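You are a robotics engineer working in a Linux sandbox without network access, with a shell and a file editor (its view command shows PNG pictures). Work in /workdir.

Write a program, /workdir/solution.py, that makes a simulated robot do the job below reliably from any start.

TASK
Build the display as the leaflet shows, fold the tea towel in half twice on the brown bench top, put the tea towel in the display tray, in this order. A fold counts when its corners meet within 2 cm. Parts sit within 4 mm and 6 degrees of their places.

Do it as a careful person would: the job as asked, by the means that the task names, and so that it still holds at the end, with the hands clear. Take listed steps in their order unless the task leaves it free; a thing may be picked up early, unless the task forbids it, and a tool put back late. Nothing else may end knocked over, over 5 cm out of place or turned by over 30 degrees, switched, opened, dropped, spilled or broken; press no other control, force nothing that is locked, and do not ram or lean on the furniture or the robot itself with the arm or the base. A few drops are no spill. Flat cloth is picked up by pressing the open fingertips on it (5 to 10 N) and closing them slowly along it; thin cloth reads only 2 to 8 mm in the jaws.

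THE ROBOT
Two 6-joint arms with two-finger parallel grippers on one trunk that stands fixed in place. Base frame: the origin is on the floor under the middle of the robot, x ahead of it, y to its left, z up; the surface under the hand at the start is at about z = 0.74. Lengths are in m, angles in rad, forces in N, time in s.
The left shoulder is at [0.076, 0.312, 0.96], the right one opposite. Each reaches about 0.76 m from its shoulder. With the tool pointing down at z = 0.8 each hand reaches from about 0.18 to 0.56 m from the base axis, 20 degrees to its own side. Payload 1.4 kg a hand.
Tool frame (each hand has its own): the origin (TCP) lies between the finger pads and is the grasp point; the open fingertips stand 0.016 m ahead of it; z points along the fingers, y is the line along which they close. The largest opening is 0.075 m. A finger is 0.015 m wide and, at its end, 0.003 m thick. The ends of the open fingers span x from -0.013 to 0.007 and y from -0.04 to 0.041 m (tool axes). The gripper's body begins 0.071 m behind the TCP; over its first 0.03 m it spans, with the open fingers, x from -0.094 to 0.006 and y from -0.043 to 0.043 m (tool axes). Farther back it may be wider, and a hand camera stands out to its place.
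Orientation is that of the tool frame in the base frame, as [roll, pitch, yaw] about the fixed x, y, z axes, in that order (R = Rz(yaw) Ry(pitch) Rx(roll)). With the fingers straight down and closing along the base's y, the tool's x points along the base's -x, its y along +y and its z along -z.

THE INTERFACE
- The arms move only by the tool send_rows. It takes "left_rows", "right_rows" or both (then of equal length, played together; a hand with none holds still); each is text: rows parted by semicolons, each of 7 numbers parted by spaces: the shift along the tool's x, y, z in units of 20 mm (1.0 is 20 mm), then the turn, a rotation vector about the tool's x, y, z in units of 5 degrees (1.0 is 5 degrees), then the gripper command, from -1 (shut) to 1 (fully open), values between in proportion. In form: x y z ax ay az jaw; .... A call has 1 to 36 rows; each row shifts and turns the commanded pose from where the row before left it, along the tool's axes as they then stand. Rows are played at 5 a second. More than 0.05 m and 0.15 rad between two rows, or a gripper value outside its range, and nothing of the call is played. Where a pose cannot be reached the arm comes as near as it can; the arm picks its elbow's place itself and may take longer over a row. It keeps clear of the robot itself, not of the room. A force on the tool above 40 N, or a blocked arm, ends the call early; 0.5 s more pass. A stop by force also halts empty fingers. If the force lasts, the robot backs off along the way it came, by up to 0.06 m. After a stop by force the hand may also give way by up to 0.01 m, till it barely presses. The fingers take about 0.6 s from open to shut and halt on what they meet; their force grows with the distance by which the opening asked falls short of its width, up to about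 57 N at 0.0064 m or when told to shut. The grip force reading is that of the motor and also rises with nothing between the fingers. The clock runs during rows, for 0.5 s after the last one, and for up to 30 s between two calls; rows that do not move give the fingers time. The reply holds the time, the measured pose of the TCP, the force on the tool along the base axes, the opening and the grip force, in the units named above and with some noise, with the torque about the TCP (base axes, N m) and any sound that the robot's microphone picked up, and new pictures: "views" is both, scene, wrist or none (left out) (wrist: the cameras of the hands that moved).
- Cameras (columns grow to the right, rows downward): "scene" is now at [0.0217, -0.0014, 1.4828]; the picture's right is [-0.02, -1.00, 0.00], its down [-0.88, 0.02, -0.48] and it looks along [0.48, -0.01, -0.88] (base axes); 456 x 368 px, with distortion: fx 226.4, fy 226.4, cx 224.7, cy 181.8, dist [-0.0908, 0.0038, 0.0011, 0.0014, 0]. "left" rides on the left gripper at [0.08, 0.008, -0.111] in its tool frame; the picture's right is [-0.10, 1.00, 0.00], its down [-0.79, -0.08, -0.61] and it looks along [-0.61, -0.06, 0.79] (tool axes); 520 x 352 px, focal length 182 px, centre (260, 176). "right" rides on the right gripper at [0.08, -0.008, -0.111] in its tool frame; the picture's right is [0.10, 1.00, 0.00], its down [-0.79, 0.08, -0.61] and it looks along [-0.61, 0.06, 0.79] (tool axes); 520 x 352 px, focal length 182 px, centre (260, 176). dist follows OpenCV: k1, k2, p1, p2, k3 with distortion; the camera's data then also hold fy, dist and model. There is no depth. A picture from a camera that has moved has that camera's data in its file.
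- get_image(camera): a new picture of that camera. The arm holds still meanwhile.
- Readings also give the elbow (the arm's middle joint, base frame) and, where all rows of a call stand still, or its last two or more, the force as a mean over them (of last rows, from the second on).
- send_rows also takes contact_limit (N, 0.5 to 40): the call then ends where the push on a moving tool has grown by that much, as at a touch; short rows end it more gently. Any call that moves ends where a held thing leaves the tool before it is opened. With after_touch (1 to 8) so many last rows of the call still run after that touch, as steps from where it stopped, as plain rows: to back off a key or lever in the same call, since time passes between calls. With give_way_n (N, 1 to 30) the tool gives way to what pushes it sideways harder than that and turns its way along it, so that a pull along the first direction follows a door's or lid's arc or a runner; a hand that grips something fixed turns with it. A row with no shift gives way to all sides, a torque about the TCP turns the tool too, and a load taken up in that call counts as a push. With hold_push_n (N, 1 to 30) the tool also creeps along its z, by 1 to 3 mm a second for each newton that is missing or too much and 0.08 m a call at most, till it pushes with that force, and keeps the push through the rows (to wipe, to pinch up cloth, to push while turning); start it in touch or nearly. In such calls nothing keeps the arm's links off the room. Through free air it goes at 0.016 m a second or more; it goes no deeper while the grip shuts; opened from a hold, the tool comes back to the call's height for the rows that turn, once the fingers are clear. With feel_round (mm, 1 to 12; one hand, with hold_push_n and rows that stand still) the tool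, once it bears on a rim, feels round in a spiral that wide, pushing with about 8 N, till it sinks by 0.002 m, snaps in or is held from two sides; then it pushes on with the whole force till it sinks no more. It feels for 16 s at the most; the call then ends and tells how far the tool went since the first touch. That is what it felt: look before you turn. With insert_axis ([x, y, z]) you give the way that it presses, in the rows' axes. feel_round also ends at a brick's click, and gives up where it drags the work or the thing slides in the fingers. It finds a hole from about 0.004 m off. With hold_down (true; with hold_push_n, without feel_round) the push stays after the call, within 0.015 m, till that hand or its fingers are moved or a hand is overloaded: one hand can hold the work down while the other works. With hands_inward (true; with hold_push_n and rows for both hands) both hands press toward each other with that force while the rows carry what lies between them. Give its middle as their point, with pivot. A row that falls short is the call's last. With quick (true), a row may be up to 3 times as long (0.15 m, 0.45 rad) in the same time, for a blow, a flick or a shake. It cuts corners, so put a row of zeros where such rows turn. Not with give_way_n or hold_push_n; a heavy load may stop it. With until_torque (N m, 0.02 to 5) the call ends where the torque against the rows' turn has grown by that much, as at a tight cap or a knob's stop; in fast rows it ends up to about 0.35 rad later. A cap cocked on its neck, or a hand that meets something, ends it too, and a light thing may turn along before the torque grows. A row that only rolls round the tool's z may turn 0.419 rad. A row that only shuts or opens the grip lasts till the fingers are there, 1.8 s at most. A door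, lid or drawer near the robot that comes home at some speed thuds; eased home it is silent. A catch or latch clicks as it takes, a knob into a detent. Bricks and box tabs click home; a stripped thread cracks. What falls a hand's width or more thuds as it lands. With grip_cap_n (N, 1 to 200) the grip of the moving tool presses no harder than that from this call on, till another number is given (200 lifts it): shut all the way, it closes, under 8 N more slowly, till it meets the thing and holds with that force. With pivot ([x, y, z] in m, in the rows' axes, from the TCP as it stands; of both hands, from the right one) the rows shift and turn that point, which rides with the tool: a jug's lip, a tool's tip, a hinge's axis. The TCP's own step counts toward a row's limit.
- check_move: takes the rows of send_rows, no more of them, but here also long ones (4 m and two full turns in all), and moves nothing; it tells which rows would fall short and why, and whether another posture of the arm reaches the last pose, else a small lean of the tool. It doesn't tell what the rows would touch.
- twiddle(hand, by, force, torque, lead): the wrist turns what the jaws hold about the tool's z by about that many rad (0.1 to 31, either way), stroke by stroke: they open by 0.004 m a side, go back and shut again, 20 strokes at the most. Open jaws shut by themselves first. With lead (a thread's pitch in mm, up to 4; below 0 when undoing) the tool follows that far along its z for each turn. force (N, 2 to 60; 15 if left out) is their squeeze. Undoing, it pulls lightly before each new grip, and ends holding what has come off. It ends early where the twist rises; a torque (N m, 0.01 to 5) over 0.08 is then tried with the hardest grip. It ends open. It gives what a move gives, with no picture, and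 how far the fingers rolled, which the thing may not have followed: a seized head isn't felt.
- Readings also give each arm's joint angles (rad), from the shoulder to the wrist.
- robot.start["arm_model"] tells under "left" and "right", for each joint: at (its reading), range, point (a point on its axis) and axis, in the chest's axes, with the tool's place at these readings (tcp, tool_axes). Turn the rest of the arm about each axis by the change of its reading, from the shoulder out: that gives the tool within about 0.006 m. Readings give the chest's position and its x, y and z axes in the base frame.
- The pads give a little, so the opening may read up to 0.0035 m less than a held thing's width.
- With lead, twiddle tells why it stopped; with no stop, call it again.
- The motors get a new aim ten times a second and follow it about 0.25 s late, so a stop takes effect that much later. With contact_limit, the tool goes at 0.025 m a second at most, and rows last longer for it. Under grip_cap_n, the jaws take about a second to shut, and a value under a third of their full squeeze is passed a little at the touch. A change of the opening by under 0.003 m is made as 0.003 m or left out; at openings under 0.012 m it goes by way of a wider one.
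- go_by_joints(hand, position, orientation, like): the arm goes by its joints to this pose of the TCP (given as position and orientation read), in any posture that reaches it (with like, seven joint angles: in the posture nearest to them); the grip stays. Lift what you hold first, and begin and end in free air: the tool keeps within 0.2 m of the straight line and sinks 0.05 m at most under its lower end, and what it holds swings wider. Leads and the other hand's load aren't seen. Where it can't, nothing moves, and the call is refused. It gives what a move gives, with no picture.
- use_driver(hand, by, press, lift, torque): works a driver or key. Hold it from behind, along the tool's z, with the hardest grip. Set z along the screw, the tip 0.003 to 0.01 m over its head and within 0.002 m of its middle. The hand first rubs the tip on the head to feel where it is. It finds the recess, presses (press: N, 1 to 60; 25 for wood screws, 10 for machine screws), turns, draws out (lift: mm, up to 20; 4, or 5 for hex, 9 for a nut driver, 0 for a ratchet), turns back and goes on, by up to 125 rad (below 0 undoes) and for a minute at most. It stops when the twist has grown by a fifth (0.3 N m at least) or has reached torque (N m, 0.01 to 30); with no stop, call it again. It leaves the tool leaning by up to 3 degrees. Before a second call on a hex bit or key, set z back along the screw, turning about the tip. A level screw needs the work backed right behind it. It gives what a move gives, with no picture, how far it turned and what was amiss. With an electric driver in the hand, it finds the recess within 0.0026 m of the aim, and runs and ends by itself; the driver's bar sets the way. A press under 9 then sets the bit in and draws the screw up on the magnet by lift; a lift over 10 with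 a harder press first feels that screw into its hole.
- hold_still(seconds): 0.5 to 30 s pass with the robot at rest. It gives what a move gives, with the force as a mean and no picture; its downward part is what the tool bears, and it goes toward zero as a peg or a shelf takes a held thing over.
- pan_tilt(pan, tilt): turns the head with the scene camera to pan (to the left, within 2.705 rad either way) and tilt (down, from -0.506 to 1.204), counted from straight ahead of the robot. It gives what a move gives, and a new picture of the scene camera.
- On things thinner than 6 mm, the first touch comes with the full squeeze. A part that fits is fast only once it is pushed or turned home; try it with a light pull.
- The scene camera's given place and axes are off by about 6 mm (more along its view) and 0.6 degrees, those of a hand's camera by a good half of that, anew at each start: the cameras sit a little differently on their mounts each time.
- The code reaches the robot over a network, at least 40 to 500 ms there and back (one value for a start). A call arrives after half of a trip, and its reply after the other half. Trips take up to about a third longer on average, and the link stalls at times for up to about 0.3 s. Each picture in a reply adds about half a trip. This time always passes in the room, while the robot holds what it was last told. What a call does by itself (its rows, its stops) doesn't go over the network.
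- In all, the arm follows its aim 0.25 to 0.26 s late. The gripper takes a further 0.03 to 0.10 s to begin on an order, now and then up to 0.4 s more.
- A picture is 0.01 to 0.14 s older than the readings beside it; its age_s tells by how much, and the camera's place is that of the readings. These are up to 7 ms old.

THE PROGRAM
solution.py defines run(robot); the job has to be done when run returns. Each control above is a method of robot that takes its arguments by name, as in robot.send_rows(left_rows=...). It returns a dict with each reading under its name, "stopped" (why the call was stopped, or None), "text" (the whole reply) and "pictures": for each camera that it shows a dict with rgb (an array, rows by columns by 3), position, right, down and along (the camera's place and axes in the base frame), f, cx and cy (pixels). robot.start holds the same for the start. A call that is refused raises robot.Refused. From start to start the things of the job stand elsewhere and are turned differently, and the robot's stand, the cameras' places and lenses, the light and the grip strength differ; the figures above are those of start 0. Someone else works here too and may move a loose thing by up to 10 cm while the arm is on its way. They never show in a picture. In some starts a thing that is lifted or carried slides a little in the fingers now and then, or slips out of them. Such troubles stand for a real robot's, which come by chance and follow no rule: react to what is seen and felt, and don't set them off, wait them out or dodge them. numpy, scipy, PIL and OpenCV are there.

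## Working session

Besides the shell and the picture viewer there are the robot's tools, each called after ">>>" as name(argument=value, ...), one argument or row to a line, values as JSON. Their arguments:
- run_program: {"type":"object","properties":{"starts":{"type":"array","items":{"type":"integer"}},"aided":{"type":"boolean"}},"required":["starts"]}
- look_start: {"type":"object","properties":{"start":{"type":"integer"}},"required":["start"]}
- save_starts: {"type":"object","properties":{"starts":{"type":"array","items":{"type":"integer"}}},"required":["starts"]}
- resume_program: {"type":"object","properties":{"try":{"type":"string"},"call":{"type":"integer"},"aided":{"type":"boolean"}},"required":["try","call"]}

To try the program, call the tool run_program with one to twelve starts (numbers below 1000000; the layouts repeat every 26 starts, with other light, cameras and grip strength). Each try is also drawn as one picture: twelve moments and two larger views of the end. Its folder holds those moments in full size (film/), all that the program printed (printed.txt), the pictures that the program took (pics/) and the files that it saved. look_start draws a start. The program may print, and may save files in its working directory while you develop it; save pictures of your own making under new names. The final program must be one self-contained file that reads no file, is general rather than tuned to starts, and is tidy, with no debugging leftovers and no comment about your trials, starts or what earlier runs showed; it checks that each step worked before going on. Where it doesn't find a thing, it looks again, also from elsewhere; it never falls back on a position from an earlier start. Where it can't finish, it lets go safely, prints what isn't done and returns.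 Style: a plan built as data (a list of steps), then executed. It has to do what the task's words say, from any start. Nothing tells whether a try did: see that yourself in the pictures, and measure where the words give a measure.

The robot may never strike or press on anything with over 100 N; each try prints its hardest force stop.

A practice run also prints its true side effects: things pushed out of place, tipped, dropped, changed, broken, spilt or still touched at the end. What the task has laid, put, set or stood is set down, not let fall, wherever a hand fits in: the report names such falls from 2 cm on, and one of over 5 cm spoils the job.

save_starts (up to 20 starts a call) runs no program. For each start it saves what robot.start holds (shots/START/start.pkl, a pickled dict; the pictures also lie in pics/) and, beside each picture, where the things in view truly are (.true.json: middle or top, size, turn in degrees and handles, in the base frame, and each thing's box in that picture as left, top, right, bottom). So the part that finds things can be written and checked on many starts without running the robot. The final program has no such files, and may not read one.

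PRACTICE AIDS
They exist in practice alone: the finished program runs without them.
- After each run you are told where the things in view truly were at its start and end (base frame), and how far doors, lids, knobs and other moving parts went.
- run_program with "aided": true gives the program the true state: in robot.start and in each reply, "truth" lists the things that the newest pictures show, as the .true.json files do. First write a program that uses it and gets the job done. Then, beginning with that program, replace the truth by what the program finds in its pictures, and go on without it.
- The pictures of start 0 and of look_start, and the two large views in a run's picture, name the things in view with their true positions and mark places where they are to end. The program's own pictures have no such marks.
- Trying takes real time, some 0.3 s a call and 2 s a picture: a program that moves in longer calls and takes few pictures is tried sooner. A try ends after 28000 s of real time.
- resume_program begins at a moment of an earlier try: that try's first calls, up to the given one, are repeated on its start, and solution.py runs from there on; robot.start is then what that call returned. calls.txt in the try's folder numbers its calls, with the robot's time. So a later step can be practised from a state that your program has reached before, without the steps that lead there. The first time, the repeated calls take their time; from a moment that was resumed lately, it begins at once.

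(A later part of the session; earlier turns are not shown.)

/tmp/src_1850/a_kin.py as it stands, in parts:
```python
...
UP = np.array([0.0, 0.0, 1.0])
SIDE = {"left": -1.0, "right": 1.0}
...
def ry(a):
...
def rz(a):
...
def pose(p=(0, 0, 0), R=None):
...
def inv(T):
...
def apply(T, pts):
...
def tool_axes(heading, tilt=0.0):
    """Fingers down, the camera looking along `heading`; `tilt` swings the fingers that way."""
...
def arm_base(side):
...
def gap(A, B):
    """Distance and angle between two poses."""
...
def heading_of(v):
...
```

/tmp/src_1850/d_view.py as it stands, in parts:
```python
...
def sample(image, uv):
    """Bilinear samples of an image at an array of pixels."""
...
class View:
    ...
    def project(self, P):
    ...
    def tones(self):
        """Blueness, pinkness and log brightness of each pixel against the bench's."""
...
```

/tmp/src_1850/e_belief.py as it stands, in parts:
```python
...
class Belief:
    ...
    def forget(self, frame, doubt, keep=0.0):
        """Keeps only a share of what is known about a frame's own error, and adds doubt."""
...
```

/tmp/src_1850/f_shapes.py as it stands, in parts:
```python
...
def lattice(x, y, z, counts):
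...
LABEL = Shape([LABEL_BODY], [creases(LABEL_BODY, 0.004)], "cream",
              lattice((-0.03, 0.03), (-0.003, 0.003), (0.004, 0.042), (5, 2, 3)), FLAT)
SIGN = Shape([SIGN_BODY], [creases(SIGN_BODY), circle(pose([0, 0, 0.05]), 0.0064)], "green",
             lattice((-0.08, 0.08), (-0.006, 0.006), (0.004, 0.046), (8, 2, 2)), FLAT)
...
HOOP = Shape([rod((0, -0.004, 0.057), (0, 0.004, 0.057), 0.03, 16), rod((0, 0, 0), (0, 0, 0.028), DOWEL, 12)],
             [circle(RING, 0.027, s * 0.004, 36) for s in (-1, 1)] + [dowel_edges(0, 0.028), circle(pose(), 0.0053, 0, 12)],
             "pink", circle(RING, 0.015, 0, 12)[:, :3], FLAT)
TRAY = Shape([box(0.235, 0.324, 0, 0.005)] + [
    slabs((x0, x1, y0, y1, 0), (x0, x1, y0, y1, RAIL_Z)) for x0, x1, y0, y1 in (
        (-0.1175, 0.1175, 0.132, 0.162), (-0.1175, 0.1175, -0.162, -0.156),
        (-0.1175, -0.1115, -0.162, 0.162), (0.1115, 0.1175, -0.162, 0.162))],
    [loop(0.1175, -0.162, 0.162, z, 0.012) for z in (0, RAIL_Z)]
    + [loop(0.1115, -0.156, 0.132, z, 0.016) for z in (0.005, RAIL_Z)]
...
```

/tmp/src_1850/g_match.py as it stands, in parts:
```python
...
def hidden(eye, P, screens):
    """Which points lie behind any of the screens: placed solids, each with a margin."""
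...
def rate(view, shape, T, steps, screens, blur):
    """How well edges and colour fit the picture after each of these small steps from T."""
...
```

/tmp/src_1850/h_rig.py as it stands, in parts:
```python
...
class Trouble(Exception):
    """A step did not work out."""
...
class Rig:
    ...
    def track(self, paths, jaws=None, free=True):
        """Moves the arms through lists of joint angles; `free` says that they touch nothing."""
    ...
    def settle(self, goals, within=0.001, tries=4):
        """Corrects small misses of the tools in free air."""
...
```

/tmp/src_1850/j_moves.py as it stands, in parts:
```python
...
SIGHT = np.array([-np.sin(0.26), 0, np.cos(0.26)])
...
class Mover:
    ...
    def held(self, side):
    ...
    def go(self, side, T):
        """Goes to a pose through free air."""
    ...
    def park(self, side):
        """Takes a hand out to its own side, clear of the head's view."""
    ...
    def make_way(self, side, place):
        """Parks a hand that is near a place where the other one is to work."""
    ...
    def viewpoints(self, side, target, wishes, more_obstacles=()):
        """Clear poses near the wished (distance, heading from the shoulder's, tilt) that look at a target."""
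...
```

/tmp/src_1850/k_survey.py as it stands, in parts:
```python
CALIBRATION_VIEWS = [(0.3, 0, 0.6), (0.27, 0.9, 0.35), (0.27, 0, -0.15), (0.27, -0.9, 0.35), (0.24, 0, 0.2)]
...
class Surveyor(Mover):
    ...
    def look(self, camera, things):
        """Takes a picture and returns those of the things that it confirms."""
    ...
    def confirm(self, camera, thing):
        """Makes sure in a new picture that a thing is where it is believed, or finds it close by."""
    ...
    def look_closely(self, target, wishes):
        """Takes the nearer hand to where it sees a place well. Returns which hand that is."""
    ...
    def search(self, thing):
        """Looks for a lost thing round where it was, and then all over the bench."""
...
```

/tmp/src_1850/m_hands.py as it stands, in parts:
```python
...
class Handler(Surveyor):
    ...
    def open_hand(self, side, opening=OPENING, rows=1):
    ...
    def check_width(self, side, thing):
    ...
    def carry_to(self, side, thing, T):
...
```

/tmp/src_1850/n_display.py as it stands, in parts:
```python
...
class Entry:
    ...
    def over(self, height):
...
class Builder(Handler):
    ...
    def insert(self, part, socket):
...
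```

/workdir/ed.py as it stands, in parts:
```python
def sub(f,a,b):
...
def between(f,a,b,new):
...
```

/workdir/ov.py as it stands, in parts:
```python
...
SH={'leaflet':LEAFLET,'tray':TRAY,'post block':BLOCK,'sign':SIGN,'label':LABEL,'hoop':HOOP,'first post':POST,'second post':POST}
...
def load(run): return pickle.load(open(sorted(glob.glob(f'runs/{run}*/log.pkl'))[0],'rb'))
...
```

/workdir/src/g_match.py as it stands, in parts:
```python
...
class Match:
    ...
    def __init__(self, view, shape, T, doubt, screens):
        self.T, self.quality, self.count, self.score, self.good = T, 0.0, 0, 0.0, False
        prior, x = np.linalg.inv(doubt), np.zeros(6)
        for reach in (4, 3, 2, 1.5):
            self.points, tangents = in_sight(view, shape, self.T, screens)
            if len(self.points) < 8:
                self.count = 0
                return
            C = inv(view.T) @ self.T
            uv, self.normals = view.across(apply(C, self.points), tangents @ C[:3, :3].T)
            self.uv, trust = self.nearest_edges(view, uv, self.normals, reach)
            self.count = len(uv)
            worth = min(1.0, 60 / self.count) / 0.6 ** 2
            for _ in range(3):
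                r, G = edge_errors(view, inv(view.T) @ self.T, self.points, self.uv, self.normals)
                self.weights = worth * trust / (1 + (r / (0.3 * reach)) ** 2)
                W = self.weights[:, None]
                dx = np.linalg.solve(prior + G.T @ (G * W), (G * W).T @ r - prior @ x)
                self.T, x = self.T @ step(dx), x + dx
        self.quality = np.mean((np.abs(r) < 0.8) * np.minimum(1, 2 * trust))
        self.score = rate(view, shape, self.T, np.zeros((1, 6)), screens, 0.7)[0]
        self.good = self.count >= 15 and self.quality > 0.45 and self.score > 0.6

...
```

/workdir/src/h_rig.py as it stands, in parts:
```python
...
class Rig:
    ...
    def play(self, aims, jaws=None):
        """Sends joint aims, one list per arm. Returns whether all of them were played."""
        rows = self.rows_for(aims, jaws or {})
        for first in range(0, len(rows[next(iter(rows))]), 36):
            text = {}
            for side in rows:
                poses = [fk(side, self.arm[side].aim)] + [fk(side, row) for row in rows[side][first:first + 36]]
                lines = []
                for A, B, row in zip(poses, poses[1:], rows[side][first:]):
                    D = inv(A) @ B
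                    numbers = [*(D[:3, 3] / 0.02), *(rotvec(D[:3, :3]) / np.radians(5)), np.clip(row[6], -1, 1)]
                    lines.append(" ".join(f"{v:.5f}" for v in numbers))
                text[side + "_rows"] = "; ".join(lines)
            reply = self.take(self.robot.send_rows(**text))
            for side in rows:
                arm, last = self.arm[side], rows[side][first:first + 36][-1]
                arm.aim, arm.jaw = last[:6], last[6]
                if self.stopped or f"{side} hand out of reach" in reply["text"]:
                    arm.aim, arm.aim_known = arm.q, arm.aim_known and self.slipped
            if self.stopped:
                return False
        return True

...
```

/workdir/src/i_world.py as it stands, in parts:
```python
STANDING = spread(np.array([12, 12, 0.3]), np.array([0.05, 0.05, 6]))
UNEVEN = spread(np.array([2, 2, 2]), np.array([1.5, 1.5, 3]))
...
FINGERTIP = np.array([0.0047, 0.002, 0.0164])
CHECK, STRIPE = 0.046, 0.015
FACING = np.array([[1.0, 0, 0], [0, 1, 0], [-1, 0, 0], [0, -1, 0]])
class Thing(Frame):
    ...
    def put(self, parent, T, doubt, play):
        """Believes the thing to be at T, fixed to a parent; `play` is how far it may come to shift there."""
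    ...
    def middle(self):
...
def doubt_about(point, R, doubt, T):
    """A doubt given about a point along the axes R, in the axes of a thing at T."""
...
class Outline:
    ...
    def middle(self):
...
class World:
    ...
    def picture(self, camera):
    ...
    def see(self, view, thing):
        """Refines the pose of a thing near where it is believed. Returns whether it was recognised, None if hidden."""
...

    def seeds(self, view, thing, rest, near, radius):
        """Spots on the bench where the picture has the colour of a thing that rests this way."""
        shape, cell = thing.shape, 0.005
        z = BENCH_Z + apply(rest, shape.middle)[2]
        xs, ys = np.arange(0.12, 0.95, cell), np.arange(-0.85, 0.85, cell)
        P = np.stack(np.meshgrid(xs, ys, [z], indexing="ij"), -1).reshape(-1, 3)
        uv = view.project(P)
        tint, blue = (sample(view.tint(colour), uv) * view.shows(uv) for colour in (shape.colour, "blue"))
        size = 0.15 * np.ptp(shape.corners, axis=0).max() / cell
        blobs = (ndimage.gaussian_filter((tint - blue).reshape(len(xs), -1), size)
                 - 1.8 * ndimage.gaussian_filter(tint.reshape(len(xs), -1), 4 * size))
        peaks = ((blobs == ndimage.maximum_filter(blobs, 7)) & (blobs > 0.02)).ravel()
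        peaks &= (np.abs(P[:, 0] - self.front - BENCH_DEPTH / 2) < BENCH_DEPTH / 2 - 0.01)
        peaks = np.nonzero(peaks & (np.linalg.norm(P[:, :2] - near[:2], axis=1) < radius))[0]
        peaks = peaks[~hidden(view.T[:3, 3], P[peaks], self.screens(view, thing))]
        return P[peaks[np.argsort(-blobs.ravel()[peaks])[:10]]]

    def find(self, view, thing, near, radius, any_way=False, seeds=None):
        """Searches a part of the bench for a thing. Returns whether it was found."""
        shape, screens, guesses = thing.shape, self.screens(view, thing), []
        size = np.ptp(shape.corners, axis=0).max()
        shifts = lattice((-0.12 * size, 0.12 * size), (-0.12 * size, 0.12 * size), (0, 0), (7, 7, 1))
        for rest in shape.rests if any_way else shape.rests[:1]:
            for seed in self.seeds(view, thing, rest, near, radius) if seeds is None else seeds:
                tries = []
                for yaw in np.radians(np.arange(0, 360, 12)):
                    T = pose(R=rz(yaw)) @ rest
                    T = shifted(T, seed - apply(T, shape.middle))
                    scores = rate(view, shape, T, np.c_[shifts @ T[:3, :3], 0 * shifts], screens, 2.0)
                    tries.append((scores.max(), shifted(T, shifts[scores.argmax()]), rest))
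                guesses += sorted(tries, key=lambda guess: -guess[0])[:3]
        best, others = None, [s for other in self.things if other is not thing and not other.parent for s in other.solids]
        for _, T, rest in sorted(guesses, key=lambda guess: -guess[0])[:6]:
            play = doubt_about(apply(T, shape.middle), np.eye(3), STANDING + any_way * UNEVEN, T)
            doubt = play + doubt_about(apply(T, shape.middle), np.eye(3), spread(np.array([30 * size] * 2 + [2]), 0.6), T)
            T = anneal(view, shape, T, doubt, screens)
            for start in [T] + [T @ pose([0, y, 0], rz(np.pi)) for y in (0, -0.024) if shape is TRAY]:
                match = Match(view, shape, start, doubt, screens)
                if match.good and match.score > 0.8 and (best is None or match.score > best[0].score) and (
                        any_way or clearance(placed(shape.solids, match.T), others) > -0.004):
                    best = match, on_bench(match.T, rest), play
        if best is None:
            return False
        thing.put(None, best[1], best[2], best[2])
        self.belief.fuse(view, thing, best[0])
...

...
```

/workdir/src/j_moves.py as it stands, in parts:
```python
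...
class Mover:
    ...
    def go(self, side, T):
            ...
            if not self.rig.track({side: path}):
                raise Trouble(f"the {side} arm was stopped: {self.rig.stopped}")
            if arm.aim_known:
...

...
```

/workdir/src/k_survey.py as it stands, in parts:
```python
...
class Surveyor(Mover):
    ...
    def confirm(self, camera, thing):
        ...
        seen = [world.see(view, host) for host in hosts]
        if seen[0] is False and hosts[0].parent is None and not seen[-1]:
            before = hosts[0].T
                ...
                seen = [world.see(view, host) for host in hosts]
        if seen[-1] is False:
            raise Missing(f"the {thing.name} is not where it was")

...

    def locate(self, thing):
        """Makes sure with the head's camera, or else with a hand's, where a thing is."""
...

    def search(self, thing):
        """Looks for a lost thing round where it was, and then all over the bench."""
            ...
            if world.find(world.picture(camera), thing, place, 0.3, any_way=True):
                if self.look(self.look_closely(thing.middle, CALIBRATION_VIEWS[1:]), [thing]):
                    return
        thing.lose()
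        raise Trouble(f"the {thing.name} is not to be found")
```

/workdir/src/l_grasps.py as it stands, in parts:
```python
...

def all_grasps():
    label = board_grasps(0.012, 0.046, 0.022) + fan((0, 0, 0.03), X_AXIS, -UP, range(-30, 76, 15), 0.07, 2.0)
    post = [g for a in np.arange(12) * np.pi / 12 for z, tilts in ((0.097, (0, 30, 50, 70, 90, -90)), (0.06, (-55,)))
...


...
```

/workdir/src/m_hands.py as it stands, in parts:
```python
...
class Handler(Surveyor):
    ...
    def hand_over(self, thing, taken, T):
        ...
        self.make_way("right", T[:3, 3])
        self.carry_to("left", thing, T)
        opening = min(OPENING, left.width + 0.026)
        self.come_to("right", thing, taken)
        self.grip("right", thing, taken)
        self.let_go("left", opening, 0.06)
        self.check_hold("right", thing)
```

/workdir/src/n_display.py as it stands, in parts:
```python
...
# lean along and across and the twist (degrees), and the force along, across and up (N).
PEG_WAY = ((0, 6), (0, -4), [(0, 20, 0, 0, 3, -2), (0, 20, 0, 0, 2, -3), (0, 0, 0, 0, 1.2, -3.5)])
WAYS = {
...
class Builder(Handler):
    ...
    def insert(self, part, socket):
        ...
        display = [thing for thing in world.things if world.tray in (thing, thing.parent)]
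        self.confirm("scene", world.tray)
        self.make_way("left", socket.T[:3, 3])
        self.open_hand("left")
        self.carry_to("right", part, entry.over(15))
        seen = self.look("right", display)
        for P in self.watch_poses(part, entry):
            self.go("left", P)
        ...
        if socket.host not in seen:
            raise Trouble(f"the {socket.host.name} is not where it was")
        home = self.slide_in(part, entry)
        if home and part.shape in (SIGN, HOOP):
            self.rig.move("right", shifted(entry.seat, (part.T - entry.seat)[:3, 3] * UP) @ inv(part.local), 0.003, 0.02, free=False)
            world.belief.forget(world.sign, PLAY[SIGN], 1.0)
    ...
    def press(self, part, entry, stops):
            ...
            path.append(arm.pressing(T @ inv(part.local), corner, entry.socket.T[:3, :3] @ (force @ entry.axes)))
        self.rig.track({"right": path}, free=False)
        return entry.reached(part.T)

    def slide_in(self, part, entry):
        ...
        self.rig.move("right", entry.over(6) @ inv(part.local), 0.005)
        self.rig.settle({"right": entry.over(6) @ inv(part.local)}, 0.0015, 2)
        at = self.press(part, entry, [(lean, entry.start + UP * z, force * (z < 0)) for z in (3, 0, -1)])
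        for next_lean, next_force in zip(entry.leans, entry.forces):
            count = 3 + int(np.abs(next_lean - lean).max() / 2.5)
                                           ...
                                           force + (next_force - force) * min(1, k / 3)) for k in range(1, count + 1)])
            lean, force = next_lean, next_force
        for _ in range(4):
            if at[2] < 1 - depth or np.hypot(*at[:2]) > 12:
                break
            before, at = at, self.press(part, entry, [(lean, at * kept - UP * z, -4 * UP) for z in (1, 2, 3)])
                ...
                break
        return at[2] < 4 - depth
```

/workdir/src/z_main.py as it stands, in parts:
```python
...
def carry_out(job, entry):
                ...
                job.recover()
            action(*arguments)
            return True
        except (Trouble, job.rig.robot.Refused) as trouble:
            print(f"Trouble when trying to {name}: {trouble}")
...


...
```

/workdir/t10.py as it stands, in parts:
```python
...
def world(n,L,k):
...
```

View /workdir/v/a.png

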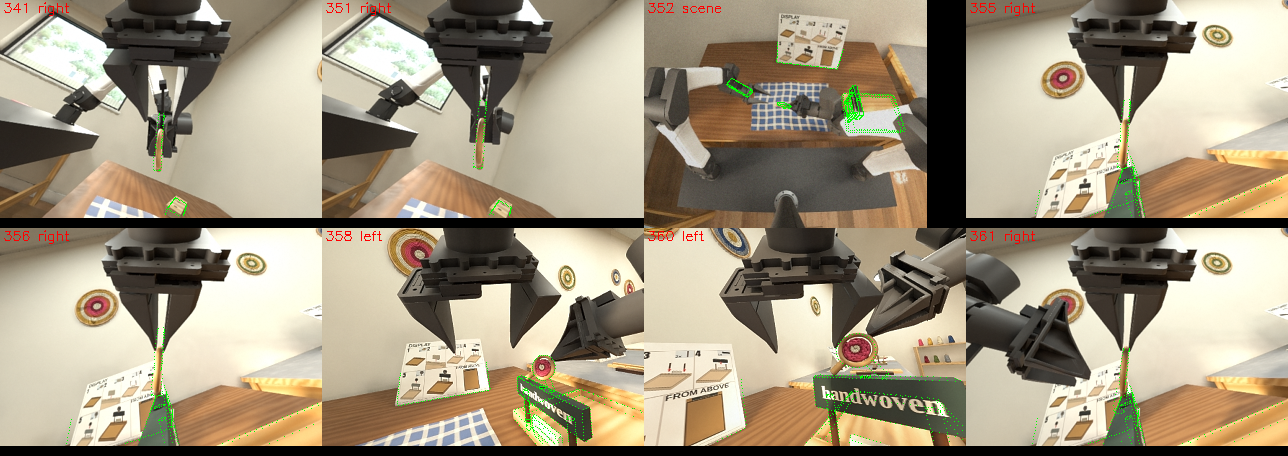

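```bash
cd /workdir; cat > t102.py <<'E'
from ov import *
# belief minus truth of a thing in each picture
L=load(sys.argv[1]);name=sys.argv[2];tn=sys.argv[3];lo,hi=map(int,sys.argv[4].split('-'))
for e in L:
    if lo<=e['n']<=hi and name in e['things']:
        T=e['things'][name];c=[t for t in e['truth'] or [] if tn in t['name'] and 'centre' in t]
        if c: print(e['n'],e['cam'][0],((apply(T,SH[name].middle)-c[0]['centre'])*1000).round(),'tilt %.0f/%s'%(np.degrees(np.arccos(T[2,2])),c[0].get('tilt')),np.round(c[0]['centre'],3),[round(w*1000,1) for _,w in e['tools'].values()])
E
python3 t102.py 052_start265 hoop hoop 319-380; grep -l "out of reach" runs/04[7-9]*/texts.txt runs/05*/texts.txt | while read f; do echo $f $(grep -o "^[0-9]* .*out of reach[^|]*" $f | sed 's/ send.*(row/ (/' | cut -c1-90 | head -3); done; python3 ov.py 052_start300 44-80 | cut -c1-200;  python3 t102.py 052_start300 label label 40-100
```

```text
323 l [ 1. -2. -1.] tilt 1/0 [0.539 0.245 0.788] [34.2, 32.0]
325 l [ 1. -2. -1.] tilt 1/0 [0.539 0.245 0.788] [34.2, 32.0]
334 l [15. 14. 24.] tilt 3/46 [0.518 0.233 0.8  ] [6.8, 32.0]
337 l [-12. -22.  23.] tilt 18/53 [0.352 0.022 0.895] [6.8, 32.0]
339 r [-12. -23.  23.] tilt 18/53 [0.352 0.023 0.894] [6.8, 32.0]
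341 r [-11. -23.  23.] tilt 18/53 [0.351 0.023 0.894] [6.8, 32.0]
351 r [-10. -23.  23.] tilt 18/53 [0.351 0.024 0.894] [32.8, 7.6]
352 s [-10. -23.  23.] tilt 18/53 [0.351 0.024 0.894] [32.8, 7.6]
355 r [-16. -13.  20.] tilt 23/51 [ 0.408 -0.368  0.921] [74.9, 7.6]
356 r [-16. -12.  16.] tilt 23/51 [ 0.408 -0.368  0.921] [74.9, 7.6]
358 l [-11.  -3.  -3.] tilt 46/50 [ 0.407 -0.368  0.92 ] [74.9, 7.6]
360 l [-11.  -3.  -2.] tilt 46/50 [ 0.407 -0.368  0.919] [74.9, 7.6]
361 r [-11.  -4.  -2.] tilt 46/50 [ 0.407 -0.367  0.919] [74.9, 7.6]
runs/048_start183/texts.txt 221 ( 6: the arm would meet the robot's body; short by 0.009 m and 0.017 rad)
runs/048_start189/texts.txt 199 ( 1: the arm can't take that pose from this posture; short by 0.0 m and 0.07 rad)
runs/049_start183/texts.txt 234 ( 7: the arm would meet the robot's body; short by 0.016 m and 0.035 rad)
runs/051_start263/texts.txt 401 ( 5: the arm would meet the robot's body; short by 0.006 m and 0.0 rad) 456 ( 7: the arm would meet the robot's body; short by 0.005 m and 0.0 rad)
runs/051_start265/texts.txt 546 ( 9: the arm would meet the robot's body; short by 0.006 m and 0.017 rad)
runs/051_start272/texts.txt 340 ( 1: the arm would meet the other arm; short by 0.013 m and 0.035 rad) 341 ( 1: the arm would meet the other arm; short by 0.025 m and 0.07 rad) 358 ( 1: the arm would meet the other arm; short by 0.009 m and 0.017 rad)
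runs/051_start279/texts.txt 67 ( 1: the arm can't take that pose from this posture; short by 0.0 m and 0.052 rad)
runs/051_start308/texts.txt 437 ( 8: the arm would meet the robot's body; short by 0.005 m and 0.0 rad)
runs/052_start260/texts.txt 419 ( 27: the arm would meet the other arm; short by 0.004 m and 0.0 rad) 498 ( 28: the arm would meet the other arm; short by 0.019 m and 0.035 rad) 580 ( 28: the arm would meet the other arm; short by 0.027 m and 0.035 rad)
runs/052_start263/texts.txt 431 ( 6: the arm would meet the robot's body; short by 0.004 m and 0.0 rad)
runs/052_start265/texts.txt 362 ( 11: the arm would meet the robot's body; short by 0.01 m and 0.035 rad) 363 ( 2: the arm would meet the robot's body; short by 0.038 m and 0.122 rad) 364 ( 2: the arm would meet the robot's body; short by 0.038 m and 0.122 rad)
runs/052_start292/texts.txt 482 ( 7: the arm would meet the robot's body; short by 0.005 m and 0.0 rad)
runs/052_start296/texts.txt 645 ( 7: the arm would meet the robot's body; short by 0.003 m and 0.0 rad)
runs/052_start308/texts.txt 437 ( 8: the arm would meet the robot's body; short by 0.006 m and 0.0 rad)
runs/053_start175/texts.txt 269 ( 1: the arm can't take that pose from this posture; short by 0.0 m and 0.07 rad)
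runs/053_start189/texts.txt 91 ( 9: the arm would meet the robot's body; short by 0.003 m and 0.0 rad) 304 ( 1: the arm would meet the other arm; short by 0.003 m and 0.0 rad) 305 ( 1: the arm would meet the other arm; short by 0.004 m and 0.017 rad)
44 s tray True q0.78 s1.56 n206|q0.77 s1.56 n204 u12 [1 0 0] yaw 0 tilt 0/0
45 s label True q0.87 s1.52 n60|q0.86 s1.51 n59 u0 [3 1 0] yaw -1 tilt 0/0
47 l label True q0.91 s0.70 n74|q0.91 s0.70 n74 u3 [3 1 0] yaw -1 tilt 0/0
49 l label True q0.91 s0.72 n74|q0.94 s0.72 n74 u3 [3 1 0] yaw -1 tilt 0/0
62 s leaflet True q0.78 s1.27 n103|q0.76 s1.26 n103 u0 ; tray True q0.74 s1.46 n304|q0.76 s1.44 n304 u1 [1 0 0] yaw 0 tilt 0/0; post block True q0.68 s1.10 n119|q0.69 s1.10 n119 u0 ; sign True q0.92 s
63 s label False q0.20 s0.87 n86|q0.35 s0.87 n88 u0 [-12  20  17] yaw 0 tilt 0/90
65 l label False q0.45 s0.50 n74|q0.37 s0.58 n74 u0 [-12  20  17] yaw 0 tilt 0/90
67 l label False q0.24 s0.31 n74|q0.29 s0.35 n73 u0 [-12  20  17] yaw 0 tilt 0/90
80 s leaflet True q0.77 s1.30 n103|q0.77 s1.29 n103 u0 ; tray True q0.75 s1.49 n304|q0.75 s1.48 n304 u0 [1 0 0] yaw 0 tilt 0/0; post block True q0.68 s1.10 n119|q0.70 s1.10 n119 u0 ; sign True q0.93 s
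43 r [ 3.  1. -0.] tilt 0/0 [0.651 0.366 0.763] [75.0, 32.2]
44 s [ 3.  1. -0.] tilt 0/0 [0.651 0.366 0.763] [75.0, 32.2]
45 s [ 3.  1. -0.] tilt 0/0 [0.651 0.366 0.763] [75.0, 32.2]
47 l [ 3.  1. -0.] tilt 0/0 [0.651 0.366 0.763] [75.0, 32.2]
49 l [ 3.  1. -0.] tilt 0/0 [0.651 0.366 0.763] [75.0, 32.2]
62 s [-12.  20.  17.] tilt 0/90 [0.666 0.347 0.746] [75.0, 32.2]
63 s [-12.  20.  17.] tilt 0/90 [0.666 0.347 0.746] [75.0, 32.2]
65 l [-12.  20.  17.] tilt 0/90 [0.666 0.347 0.746] [75.0, 32.2]
67 l [-12.  20.  17.] tilt 0/90 [0.666 0.347 0.746] [75.0, 32.2]
80 s [-12.  20.  17.] tilt 0/90 [0.666 0.347 0.746] [75.0, 32.2]
81 s [-12.  20.  17.] tilt 0/90 [0.666 0.347 0.746] [75.0, 32.2]
83 l [-12.  20.  17.] tilt 0/90 [0.666 0.347 0.746] [75.0, 32.2]
85 l [-12.  20.  17.] tilt 0/90 [0.666 0.347 0.746] [75.0, 32.2]
97 s [-12.  21.  17.] tilt 0/90 [0.666 0.347 0.746] [75.0, 32.2]
98 s [-12.  21.  17.] tilt 0/90 [0.666 0.347 0.746] [75.0, 32.2]
100 l [-12.  21.  17.] tilt 0/90 [0.666 0.347 0.746] [75.0, 32.2]
```

```bash
cd /workdir; cat src/e_belief.py | sed -n 60,125p; cat > t103.py <<'E'
from ov import *
import re,collections
# False verdicts and whether the belief was right
C=collections.Counter();ex=[]
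for d in sorted(glob.glob('runs/05[12]_start*')):
    L=pickle.load(open(d+'/log.pkl','rb'))
    for e in L:
        N=[x for x in e['notes'] if isinstance(x,str) and re.match(r'[a-z ]+ (True|False) ',x)]
        for x in N:
            name,ok=re.match(r'([a-z ]+) (True|False) ',x).groups();m=re.search(r'\[ *(-?\d+) +(-?\d+) +(-?\d+)\]',x)
            err=np.linalg.norm(list(map(int,m.groups()))) if m else -1
            C[name,e['cam'][0]=='s',ok,'?' if err<0 else 'right' if err<10 else 'wrong']+=1
            if ok=='False' and len(N)<=2 and err<10: ex.append((d[5:8],d[-3:],e['n'],e['cam'][0],x[:60]))
for name in sorted({k[0] for k in C}): print(name,{('s' if k[1] else 'h')+k[2][0]+k[3][0]:v for k,v in sorted(C.items()) if k[0]==name})
for x in ex: print(*x)
E
python3 t103.py | cut -c1-150 | head -90
```

```text
            D = self.parent.T @ fk(self.side, self.q + self.local + np.eye(6)[k] * 1e-6) @ back
            J[:, self.slot.start + k] = np.r_[D[:3, 3], D[2, 1], D[0, 2], D[1, 0]] / 1e-6
        return J

    def nudge(self, d):
        self.local = self.local + d


def edge_errors(view, C, points, uv, normals):
    """How far model points miss their measured edges, and how that changes with the model's pose."""
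    P = apply(C, points)
    here = view.pixels(P)
    slide = np.stack([((view.pixels(P + C[:3, k] * 1e-5) - here) * normals).sum(1) / 1e-5 for k in range(3)], 1)
    return ((uv - here) * normals).sum(1), np.c_[slide, np.cross(points, slide)]


class Belief:
    """One Gaussian over the errors of all frames: arms, cameras and things."""

    def __init__(self):
        self.frames, self.cov = [], np.zeros((0, 0))

    def enrol(self, frame):
        self.frames.append(frame)
        self.cov = np.pad(self.cov, (0, 6))
        return slice(len(self.cov) - 6, len(self.cov))

    def forget(self, frame, doubt, keep=0.0):
        """Keeps only a share of what is known about a frame's own error, and adds doubt."""
        self.cov[frame.slot] *= keep
        self.cov[:, frame.slot] *= keep
        self.cov[frame.slot, frame.slot] += doubt

    def assume(self, A, sigma):
        """Takes it that the errors, weighed by the rows of A, cancel to within sigma."""
        PA = self.cov @ A.T
        self.cov = self.cov - PA @ np.linalg.solve(A @ PA + np.eye(len(A)) * sigma ** 2, PA.T)

    def lever(self, frame, other):
        """How the errors move a frame against another one, in its own axes."""
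        return np.linalg.solve(twist_map(frame.T), frame.twist() - other.twist())

    def between(self, frame, other):
        A = self.lever(frame, other)
        return A @ self.cov @ A.T

    def fuse(self, view, frame, match, limit=np.inf):
        """Takes measured edges in, unless they surprise by more than the limit."""
        before = [f.local for f in self.frames]
        prior, x = np.linalg.inv(self.cov), np.zeros(len(self.cov))
        for _ in range(4):
            r, G = edge_errors(view, inv(view.T) @ frame.T, match.points, match.uv, match.normals)
            A, W = self.lever(frame, view.camera), match.weights[:, None]
            H = prior + A.T @ (G.T @ (G * W)) @ A
            dx = np.linalg.solve(H, A.T @ ((G * W).T @ r) - prior @ x)
            x += dx
            for f in self.frames:
                f.nudge(dx[f.slot])
        self.surprise = x @ prior @ x
        if not self.surprise < limit:
            for f, local in zip(self.frames, before):
                f.local = local
            return False
        cov = np.linalg.inv(H)
        self.cov = (cov + cov.T) / 2
        return True
first post {'hFr': 3, 'hTr': 886, 'hTw': 13, 'sF?': 4, 'sFr': 5, 'sTr': 56}
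hoop {'hFw': 4, 'hTr': 228, 'hTw': 4, 'sF?': 3, 'sFr': 2, 'sTr': 58}
label {'hFr': 1, 'hFw': 38, 'hTr': 1146, 'hTw': 16, 'sFr': 5, 'sFw': 12, 'sTr': 82, 'sTw': 1}
leaflet {'sT?': 55}
post block {'hTr': 246, 'hTw': 1, 'sF?': 12, 'sT?': 48, 'sTr': 32}
second post {'hFr': 1, 'hTr': 701, 'hTw': 16, 'sFr': 1, 'sTr': 75}
sign {'hFr': 3, 'hFw': 3, 'hTr': 762, 'hTw': 21, 'sFr': 1, 'sTr': 126}
tray {'hFr': 3, 'hFw': 58, 'hTr': 1470, 'hTw': 48, 'sFr': 3, 'sFw': 20, 'sTr': 420, 'sTw': 4}
051 260 111 s first post False q0.01 s0.02 n55|q0.01 s0.02 n55 u0 
051 263 126 s post block False q0.38 s0.56 n119|q0.39 s0.57 n119 u1 
051 263 347 s post block False q0.24 s0.28 n72|q0.26 s0.29 n70 u8 
051 263 347 s hoop False q0.13 s0.17 n39|q0.13 s0.17 n39 u8 [-2  6 -1] yaw
051 265 116 s post block False q0.35 s0.74 n110|q0.35 s0.73 n109 u1 
051 265 171 s post block False q0.43 s0.79 n119|q0.41 s0.81 n118 u0 
051 265 290 s post block False q0.17 s0.25 n71|q0.10 s0.21 n99 u1 
051 265 290 s hoop False q0.00 s0.02 n41|q0.00 s0.03 n41 u1 
051 268 153 s first post False q0.00 s0.02 n38|q0.00 s0.01 n36 u0 
051 279 386 s tray False q0.39 s1.13 n119|q0.38 s1.15 n117 u4 [-5  2  0] y
051 292 71 s label False q0.21 s0.89 n29|q0.32 s0.94 n31 u4 [-2 -3  1] ya
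051 292 293 s hoop False q0.26 s0.30 n42|q0.27 s0.30 n41 u1 
051 296 424 s tray False q0.45 s1.20 n82|q0.55 s1.17 n83 u20 [-6  3  1] ya
051 308 111 s post block False q0.26 s0.32 n95|q0.37 s0.41 n92 u1 
051 308 111 s first post False q0.41 s0.56 n56|q0.39 s0.56 n56 u1 [ 3 -1 -
052 260 113 s first post False q0.00 s0.02 n55|q0.00 s0.02 n55 u2 
052 263 315 s post block False q0.25 s0.44 n125|q0.20 s0.46 n125 u3 
052 265 132 s post block False q0.28 s0.66 n116|q0.24 s0.71 n114 u0 
052 265 320 s post block False q0.03 s0.05 n86|q0.18 s0.19 n56 u23 
052 265 320 s hoop False q0.00 s0.04 n50|q0.00 s0.04 n50 u23 
052 268 349 s hoop False q0.18 s0.21 n38|q0.18 s0.21 n38 u18 [-2  0 -1] ya
052 279 382 s tray False q0.35 s1.15 n132|q0.34 s1.21 n134 u1 [-4  1  0] y
052 292 209 s post block False q0.19 s0.23 n85|q0.40 s0.26 n95 u0 
052 292 209 s second post False q0.43 s0.52 n56|q0.43 s0.51 n56 u0 [-5 -3 
052 308 111 s post block False q0.21 s0.24 n95|q0.41 s0.49 n73 u2 
052 308 619 r tray False q0.33 s0.83 n90|q0.34 s0.79 n84 u2 [-1  4  0] yaw
052 311 147 s post block False q0.02 s0.17 n84|q0.43 s0.62 n54 u0 
052 311 147 s first post False q0.00 s0.02 n56|q0.01 s0.02 n56 u0 
```

```bash
cd /workdir; cat > t104.py <<'E'
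import pickle,numpy as np
from scipy import ndimage
out=pickle.load(open('/tmp/faces.pkl','rb'))
for name,h,z in (('label',46,29.5),('sign',50,17.5)):
  for mode in ('diff','level'):
    r=[]
    for q,s,n,im in sorted(out[name],key=lambda x:x[0]):
        if q>0.55: continue
        g=np.log(ndimage.gaussian_filter(im[...,1].astype(float),2)+4);W=g.shape[1];g=g[:,W//10:-W//10]
        def b(z):
            a=g[int((h-z-1.5)*2):int((h-z+1.5)*2)+1:3,::3]
            return np.abs(np.diff(a)).mean() if mode=='diff' else a.mean()
        v=b(z)-b(h-z)
        if name=='sign' and s=='260' and n>240: v=-v
        r.append((v,q,s,n))
    v=np.array([x[0] for x in r]);print(name,mode,len(v),np.percentile(v,[0,2,10,50,90,100]).round(3),[(round(x[1],2),x[2],x[3]) for x in r if x[0]<0][:8] if name=='sign' else '')
E
python3 t104.py; cat dry.py; cat ed.py
```

```text
label diff 185 [0.003 0.024 0.042 0.068 0.108 0.142] 
label level 185 [-0.84  -0.683 -0.545 -0.066  0.011  0.044] 
sign diff 130 [-0.11  -0.063  0.044  0.093  0.139  0.176] [(np.float64(0.27), '263', 309), (np.float64(0.29), '287', 332), (np.float64(0.34), '308', 309), (np.float64(0.34), '296', 516), (np.float64(0.37), '292', 332)]
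sign level 130 [-0.624 -0.319  0.43   0.575  0.683  0.799] [(np.float64(0.27), '263', 309), (np.float64(0.29), '287', 332), (np.float64(0.34), '308', 309), (np.float64(0.34), '296', 516), (np.float64(0.37), '292', 332)]
"""dry.py SEED layouts... : kinematic dry run of the plan (perception replaced by truth plus noise)"""
from lib import *
from t18 import truth_world
import traceback
DEAD_BAND[:]=0;BACKLASH[:]=0
class Fake:
    Refused=Exception
    def __init__(s,job): s.job=job;s.n=0;s.rows=0;s.grip={h:0 for h in SIDE}
def play(rig,aims,jaws=None,**o):
    rows=rig.rows_for(aims,jaws or {});F.n+=1;F.rows+=len(next(iter(rows.values())))
    for h,r in rows.items():
        a=rig.arm[h];a.aim=a.joints.q=np.clip(r[-1][:6],Q_LOW,Q_HIGH);a.jaw=r[-1][6];a.width=max((a.jaw+1)/2*OPENING,F.grip[h])
        over=np.abs(a.aim-r[-1][:6]).max()
        if over>0.02: F.notes.append('limit %s %.2f'%(h,over))
    rig.stopped=None;return True
Rig.play=play;Arm.learn=lambda a:None
World.picture=lambda w,c:c;World.turn_head=lambda w,*a:'scene';World.orient_tray=lambda *a:None
World.see=lambda w,v,t:True
def wrapm(cls,name,before=None,after=None):
    f=getattr(cls,name)
    def g(*a,**k):
        if before: before(*a)
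        r=f(*a,**k)
        if after: after(*a)
        return r
    setattr(cls,name,g)
def noisy(job,side,thing,grasp):
    a=job.arm[side];pads=pose(UP*PAD);d=np.clip(F.rng.normal(0,1,6),-2,2)*np.r_[.002,.0003,.002,.01,.04,.01]
    thing.local=pads@step(d)@inv(pads)@thing.local
wrapm(Job,'grip',lambda j,h,t,g:F.grip.__setitem__(h,g.width),noisy)
wrapm(Job,'drag_tray',lambda j,*a:F.grip.__setitem__('right',0.006))
wrapm(Job,'let_go',lambda j,h,*a:F.grip.__setitem__(h,0))
Entry.holds=lambda *a:True
def slide(job,part,e):
    job.rig.move('right',e.over(0)@inv(part.local));ok=F.rng.random()<0.8
    if ok: job.rig.move('right',e.seat@inv(part.local))
    w=job.world;w.tray.local=w.tray.local@step(F.rng.normal(0,1,6)*np.r_[.002,.002,0,0,0,.01]);return ok
Job.slide_in=slide
for nm in 'pick set_down hand_over insert drag_tray'.split():
    wrapm(Job,nm,lambda j,*a,nm=nm:F.notes.append(nm[0]+''.join(x[0].upper() for x in a if isinstance(x,str))+('' if j.care==1 else '(%.1f)'%j.care)))
def dry(n,seed,first=4,last=99):
    global F
    w,job=truth_world(n);F=Fake(job);F.rng=np.random.default_rng([seed,n]);F.notes=[];t0=time.time()
    for h,a in w.arm.items():
        T=a.tool;a.joints.local=np.radians(F.rng.normal(0,1,6)*[.25,1,1.7,3,1.2,2.5]);a.joints.q=a.aim=a.solve(T);a.width=OPENING;a.jaw=1
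        a.joints.parent.local=pose(F.rng.normal(0,.006,3))
    try:
        for name,f,*a in make_plan(job)[first:last+1]: F.notes.append('|');f(*a)
    except Exception as e: F.notes.append('FAIL '+repr(e)+' < '.join(f.name for f in traceback.extract_tb(e.__traceback__)[::-1][:5]))
    print(n,' '.join(F.notes),'%.0fs'%(time.time()-t0),flush=True);return job
if __name__=='__main__':
    for n in map(int,sys.argv[2:]): dry(n,int(sys.argv[1]))
def sub(f,a,b):
    f='/workdir/src/'+f+'.py' if '/' not in f else f
    s=open(f).read();assert s.count(a)==1,(f,a,s.count(a));open(f,'w').write(s.replace(a,b))
def between(f,a,b,new):
    f='/workdir/src/'+f+'.py' if '/' not in f else f
    s=open(f).read();i=s.index(a);j=s.index(b,i+1) if b else len(s);open(f,'w').write(s[:i]+new+s[j:])
```

```bash
cd /workdir; cp -r src /tmp/src_1930; cat > /tmp/e1.py <<'E'
import sys;sys.path.insert(0,'/workdir')
from ed import *
sub('g_match',"self.good = self.count >= 15 and self.quality > 0.45 and self.score > 0.6","self.good = bool(self.count >= 15 and self.quality > 0.45 and self.score > 0.6)")
sub('i_world','''        """Searches a part of the bench for a thing. Returns whether it was found."""
        shape, screens, guesses = thing.shape, self.screens(view, thing), []
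''','''        """Searches a part of the bench for a thing; a known one is taken to be turned by little. Returns whether it
        was found."""
        shape, screens, guesses = thing.shape, self.screens(view, thing), []
        yaws = heading_of(thing.T[:3, 0]) + np.radians(np.arange(-48, 49, 12) if thing.known else np.arange(0, 360, 12))
        least = max(0.8, thing.known * (rate(view, shape, thing.T, np.zeros((1, 6)), screens, 0.7)[0] + 0.15))
''')
sub('i_world',"for yaw in np.radians(np.arange(0, 360, 12)):\n                    T = pose(R=rz(yaw)) @ rest","for yaw in yaws:\n                    T = pose(R=rz(yaw)) @ rest")
sub('i_world',"for y in (0, -0.024) if shape is TRAY]:","for y in (0, -0.024) if shape is TRAY and not thing.known]:")
sub('i_world',"match.good and match.score > 0.8 and","match.good and match.score > least and")
sub('i_world','''    def seeds(self''','''    def orient_board(self, view, thing):
        """Turns the belief of a board upside down, if its lettering is seen on the wrong side of its middle."""
        (length, thickness, height), busy = np.ptp(thing.shape.corners, axis=0), []
        face = np.sign(apply(inv(thing.T), view.T[:3, 3])[1]) * thickness / 2
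        for z in (LETTERING[thing.shape], height - LETTERING[thing.shape]):
            local = lattice((-0.4 * length, 0.4 * length), (face, face), (z - 0.0015, z + 0.0015), (int(length / 0.002), 1, 3))
            P = apply(thing.T, local)
            shown = ~hidden(view.T[:3, 3], P, self.screens(view, thing)).reshape(-1, 3)
            steps = np.diff(sample(view.tones(), view.project(P))[:, 2].reshape(-1, 3), axis=0)
            busy.append(np.abs(steps * shown[1:] * shown[:-1]).sum())
        if busy[1] > busy[0]:
            T = thing.T @ pose(UP * height, ry(np.pi))
            play = doubt_about(thing.middle, np.eye(3), STANDING + UNEVEN, T)
            thing.put(None, T, play / 4, play)
            self.see(view, thing)

    def seeds(self''')
sub('i_world',"CHECK, STRIPE =","LETTERING = {LABEL: 0.0295, SIGN: 0.0175}\nCHECK, STRIPE =")
between('k_survey',"        if seen[0] is False and hosts[0].parent is None","        if seen[-1] is False:",'''        if seen[0] is False and hosts[0].parent is None and not seen[-1] and world.find(view, hosts[0], hosts[0].middle, 0.16):
            seen = [world.see(view, host) for host in hosts]
''')
between('k_survey',"    def locate(self","    def search(",'''    def face(self, side, thing):
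        """Takes a picture of a flat thing, as squarely as the hand can."""
        outward = heading_of(thing.middle - arm_base(side))
        wishes = sorted(product([0.24], (0, -0.45, 0.45, -0.9, 0.9), (0.2, 0.55, 0.9, 1.25)),
                        key=lambda wish: -abs(tool_axes(outward + wish[1], wish[2]) @ SIGHT @ thing.T[:3, 1]))
        for T in islice(self.viewpoints(side, thing.middle, wishes), 1):
            self.go(side, T)
        return self.world.picture(side)

    def locate(self, thing):
        """Makes sure with the head's camera, or else with a hand's, where a thing is."""
        for attempt in range(3 * thing.known):
            for side in SIDE:
                if attempt == 1 and not self.held(side):
                    self.park(side)
            with suppress(Missing):
                return self.confirm("scene" if attempt < 2 else self.look_closely(thing.middle, CALIBRATION_VIEWS), thing)
        self.search(thing)

''')
sub('k_survey','''                if self.look(self.look_closely(thing.middle, CALIBRATION_VIEWS[1:]), [thing]):
                    return
''','''                if self.look(self.look_closely(thing.middle, CALIBRATION_VIEWS[1:]), [thing]):
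                    if thing.shape in LETTERING:
                        view = self.face(camera, thing)
                        world.see(view, thing)
                        world.orient_board(view, thing)
                    return
''')
sub('h_rig','''        """Sends joint aims, one list per arm. Returns whether all of them were played."""''','''        """Sends joint aims, one list per arm. Returns whether all were played; a thing that leaves a hand ends them."""''')
sub('h_rig','''            if self.stopped:
                return False
''','''            if self.slipped:
                return False
            if self.stopped:
                raise Trouble(self.stopped)
''')
sub('j_moves','''raise Trouble(f"the {side} arm was stopped: {self.rig.stopped}")''','''raise Trouble(f"something has left the {side} hand")''')
sub('m_hands','''        self.carry_to("left", thing, T)
        opening''','''        self.carry_to("left", thing, T)
        if thing.shape is HOOP:
            self.world.belief.forget(thing, thing.play, 1.0)
            self.world.see(self.face("right", thing), thing)
        if np.dot(gap(thing.T, T), (1, 0.04)) > 0.018:
            return
        opening''')
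sub('l_grasps',"range(-30, 76, 15), 0.07, 2.0)","range(-30, 151, 15), 0.07, 2.0)")
sub('n_display','''        self.confirm("scene", world.tray)
        self.make_way("left", socket.T[:3, 3])
        self.open_hand("left")
        self.carry_to("right", part, entry.over(15))
        seen = self.look("right", display)
''','''        with suppress(Missing):
            self.confirm("scene", world.tray)
        self.make_way("left", socket.T[:3, 3])
        self.open_hand("left")
        planned = part.local
        self.carry_to("right", part, entry.over(15))
        self.confirm("right", world.tray)
        seen = self.look("right", display[1:])
''')
sub('n_display','''            raise Trouble(f"the {socket.host.name} is not where it was")
''','''            raise Trouble(f"the {socket.host.name} is not where it was")
        if gap(part.local, planned)[1] > 0.15:
            return
''')
sub('n_display','''        self.rig.track({"right": path}, free=False)
        return''','''        if not (self.rig.track({"right": path}, free=False) and arm.aim_known):
            raise Trouble(f"the {part.name} cannot be led to its place")
        return''')
sub('n_display','''        self.rig.settle({"right": entry.over(6) @ inv(part.local)}, 0.0015, 2)
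''','''        self.rig.settle({"right": entry.over(6) @ inv(part.local)}, 0.0015, 2)
        self.check_width("right", part)
''')
sub('n_display','''            lean, force = next_lean, next_force
''','''            lean, force = next_lean, next_force
            if abs(at[1]) > ASTRAY:
                return False
''')
sub('n_display',"np.hypot(*at[:2]) > 12:","np.hypot(*at[:2]) > ASTRAY:")
sub('n_display',"        return at[2] < 4 - depth","        return at[2] < 4 - depth and abs(at[1]) <= ASTRAY")
sub('n_display',"PEG_WAY = (","ASTRAY = 13\nPEG_WAY = (")
sub('z_main','''            action(*arguments)
            return True
        except (Trouble, job.rig.robot.Refused) as trouble:''','''            job.care = 1.0
            action(*arguments)
            return True
        except Exception as trouble:''')
E
python3 /tmp/e1.py; sed -n 1,22p src/a_kin.py; grep -n "def tool_axes" -A6 src/a_kin.py; cat src/c_solid.py | sed -n 60,109p
```

```text
import time
from functools import cache
from itertools import islice, product

import cv2
import numpy as np
from scipy import ndimage
from scipy.spatial import ConvexHull
from scipy.spatial.transform import Rotation

UP = np.array([0.0, 0.0, 1.0])
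SIDE = {"left": -1.0, "right": 1.0}
Q_LOW = np.array([-2.583, -1.535, 0.035, -1.535, 0.035, -2.059])
Q_HIGH = np.array([3.019, 2.059, 3.054, 1.535, 3.106, 2.059])
TOOL_AT_ZERO = np.array([[0.0, 0, 1], [0, 1, 0], [-1, 0, 0]])
WRIST_TO_TCP = np.array([0.044, 0.0, 0.1663])
UPPER, FORE, FORE_BEND, WRIST = 0.264, 0.25224, 0.24017, 0.074


def unit(v):
    v = np.asarray(v, float)
    return v / np.linalg.norm(v)
72:def tool_axes(heading, tilt=0.0):
73-    """Fingers down, the camera looking along `heading`; `tilt` swings the fingers that way."""
74-    return rz(heading) @ ry(np.pi / 2 - tilt) @ TOOL_AT_ZERO
75-
76-
77-def arm_base(side):
78-    return np.array([0.06, -0.3 * SIDE[side], 0.96])
    A, B = ([(apply(T, s.middle), s.radius) for s, T in group] for group in (first, second))
    apart = np.linalg.norm(np.array([c for c, _ in A])[:, None] - np.array([c for c, _ in B]), axis=2)
    apart -= np.array([r for _, r in A])[:, None] + np.array([r for _, r in B])
    least = enough
    for i, j in zip(*np.nonzero(apart < enough)):
        (a, Ta), (b, Tb) = first[i], second[j]
        D = inv(Tb) @ Ta
        if b.distance(apply(D, a.middle)) - a.radius < least:
            least = min(least, b.distance(apply(D, a.skin)).min(), a.distance(apply(inv(D), b.skin)).min())
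    return least


def slide_path(start, goal, corners, outlines, margin):
    """Poses that slide a body with these corners toward a goal, swerving round others as seen from above."""
    ways, path, shift = np.array([rz(angle)[0] for angle in np.radians(np.arange(0, 360, 3))]), [start], np.zeros(3)
    for k, T in enumerate(line(start, goal, 0.012, 0.06) + [goal] * 20):
        shift *= max(0, 1 - 0.007 / (np.linalg.norm(shift) + 1e-9))
        for outline in outlines * 2:
            needs = (outline @ ways.T).max(0) - ((apply(T, corners) + shift) @ ways.T).min(0) + min(margin, 0.005 * k)
            shift += ways[needs.argmin()] * max(0, needs.min())
        if sum(gap(path[-1], shifted(T, shift))) > 0.003:
            path.append(shifted(T, shift))
    return path


FINGER = [slabs((-0.005, 0.005, 0, 0.003, 0.016), (-0.052, 0.005, 0, 0.014, -0.034), (-0.052, 0.005, 0, 0.022, -0.066)),
          slabs((-0.052, -0.040, 0, 0.014, -0.034), (-0.094, -0.040, 0, 0.024, -0.052), (-0.094, 0.005, 0, 0.024, -0.069))]
FINGERS = {1: FINGER, -1: [Solid(s.corners * [1, -1, 1]) for s in FINGER]}
PALM = [slabs((-0.092, 0.002, -0.042, 0.042, -0.061), (-0.088, -0.004, -0.042, 0.042, -0.088)),
        slabs((-0.095, -0.060, -0.016, 0.016, -0.090), (-0.095, -0.060, -0.016, 0.016, -0.112)),
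        rod([-0.044, 0, -0.088], [-0.044, 0, -0.200], 0.032, 10)]
LENS = {side: [rod([0.075, -0.008 * s, -0.105], [0.093, -0.008 * s, -0.128], 0.017, 6),
               rod([-0.02, 0, -0.125], [0.085, -0.008 * s, -0.118], 0.005, 4)] for side, s in SIDE.items()}
UPPER_ARM = rod([0, 0, -0.03], [0, 0, UPPER + 0.03], 0.05, 6)
FOREARM = rod([0, 0, -0.03], [0, 0, FORE + 0.03], 0.045, 6)
WRIST_MOTOR = slabs((-WRIST - 0.03, 0.032, -0.036, 0.036, 0.028), (-0.035, 0.032, -0.032, 0.032, 0.098))


def fingers(T, width):
    return [(s, T @ pose([0, sign * width / 2, 0])) for sign in FINGERS for s in FINGERS[sign]]


def hand_solids(side, T, width):
    return fingers(T, width) + placed(PALM + LENS[side], T)


def link_solids(side, q):
    shoulder, elbow, joint, centre, _ = links(side, q)
    wrist = pose(centre, rz(SIDE[side] * q[0]) @ ry(q[1] + q[2] + q[3] - np.pi / 2))
    return [(WRIST_MOTOR, wrist), (FOREARM, frame_along(elbow, joint)), (UPPER_ARM, frame_along(shoulder, elbow))]
```

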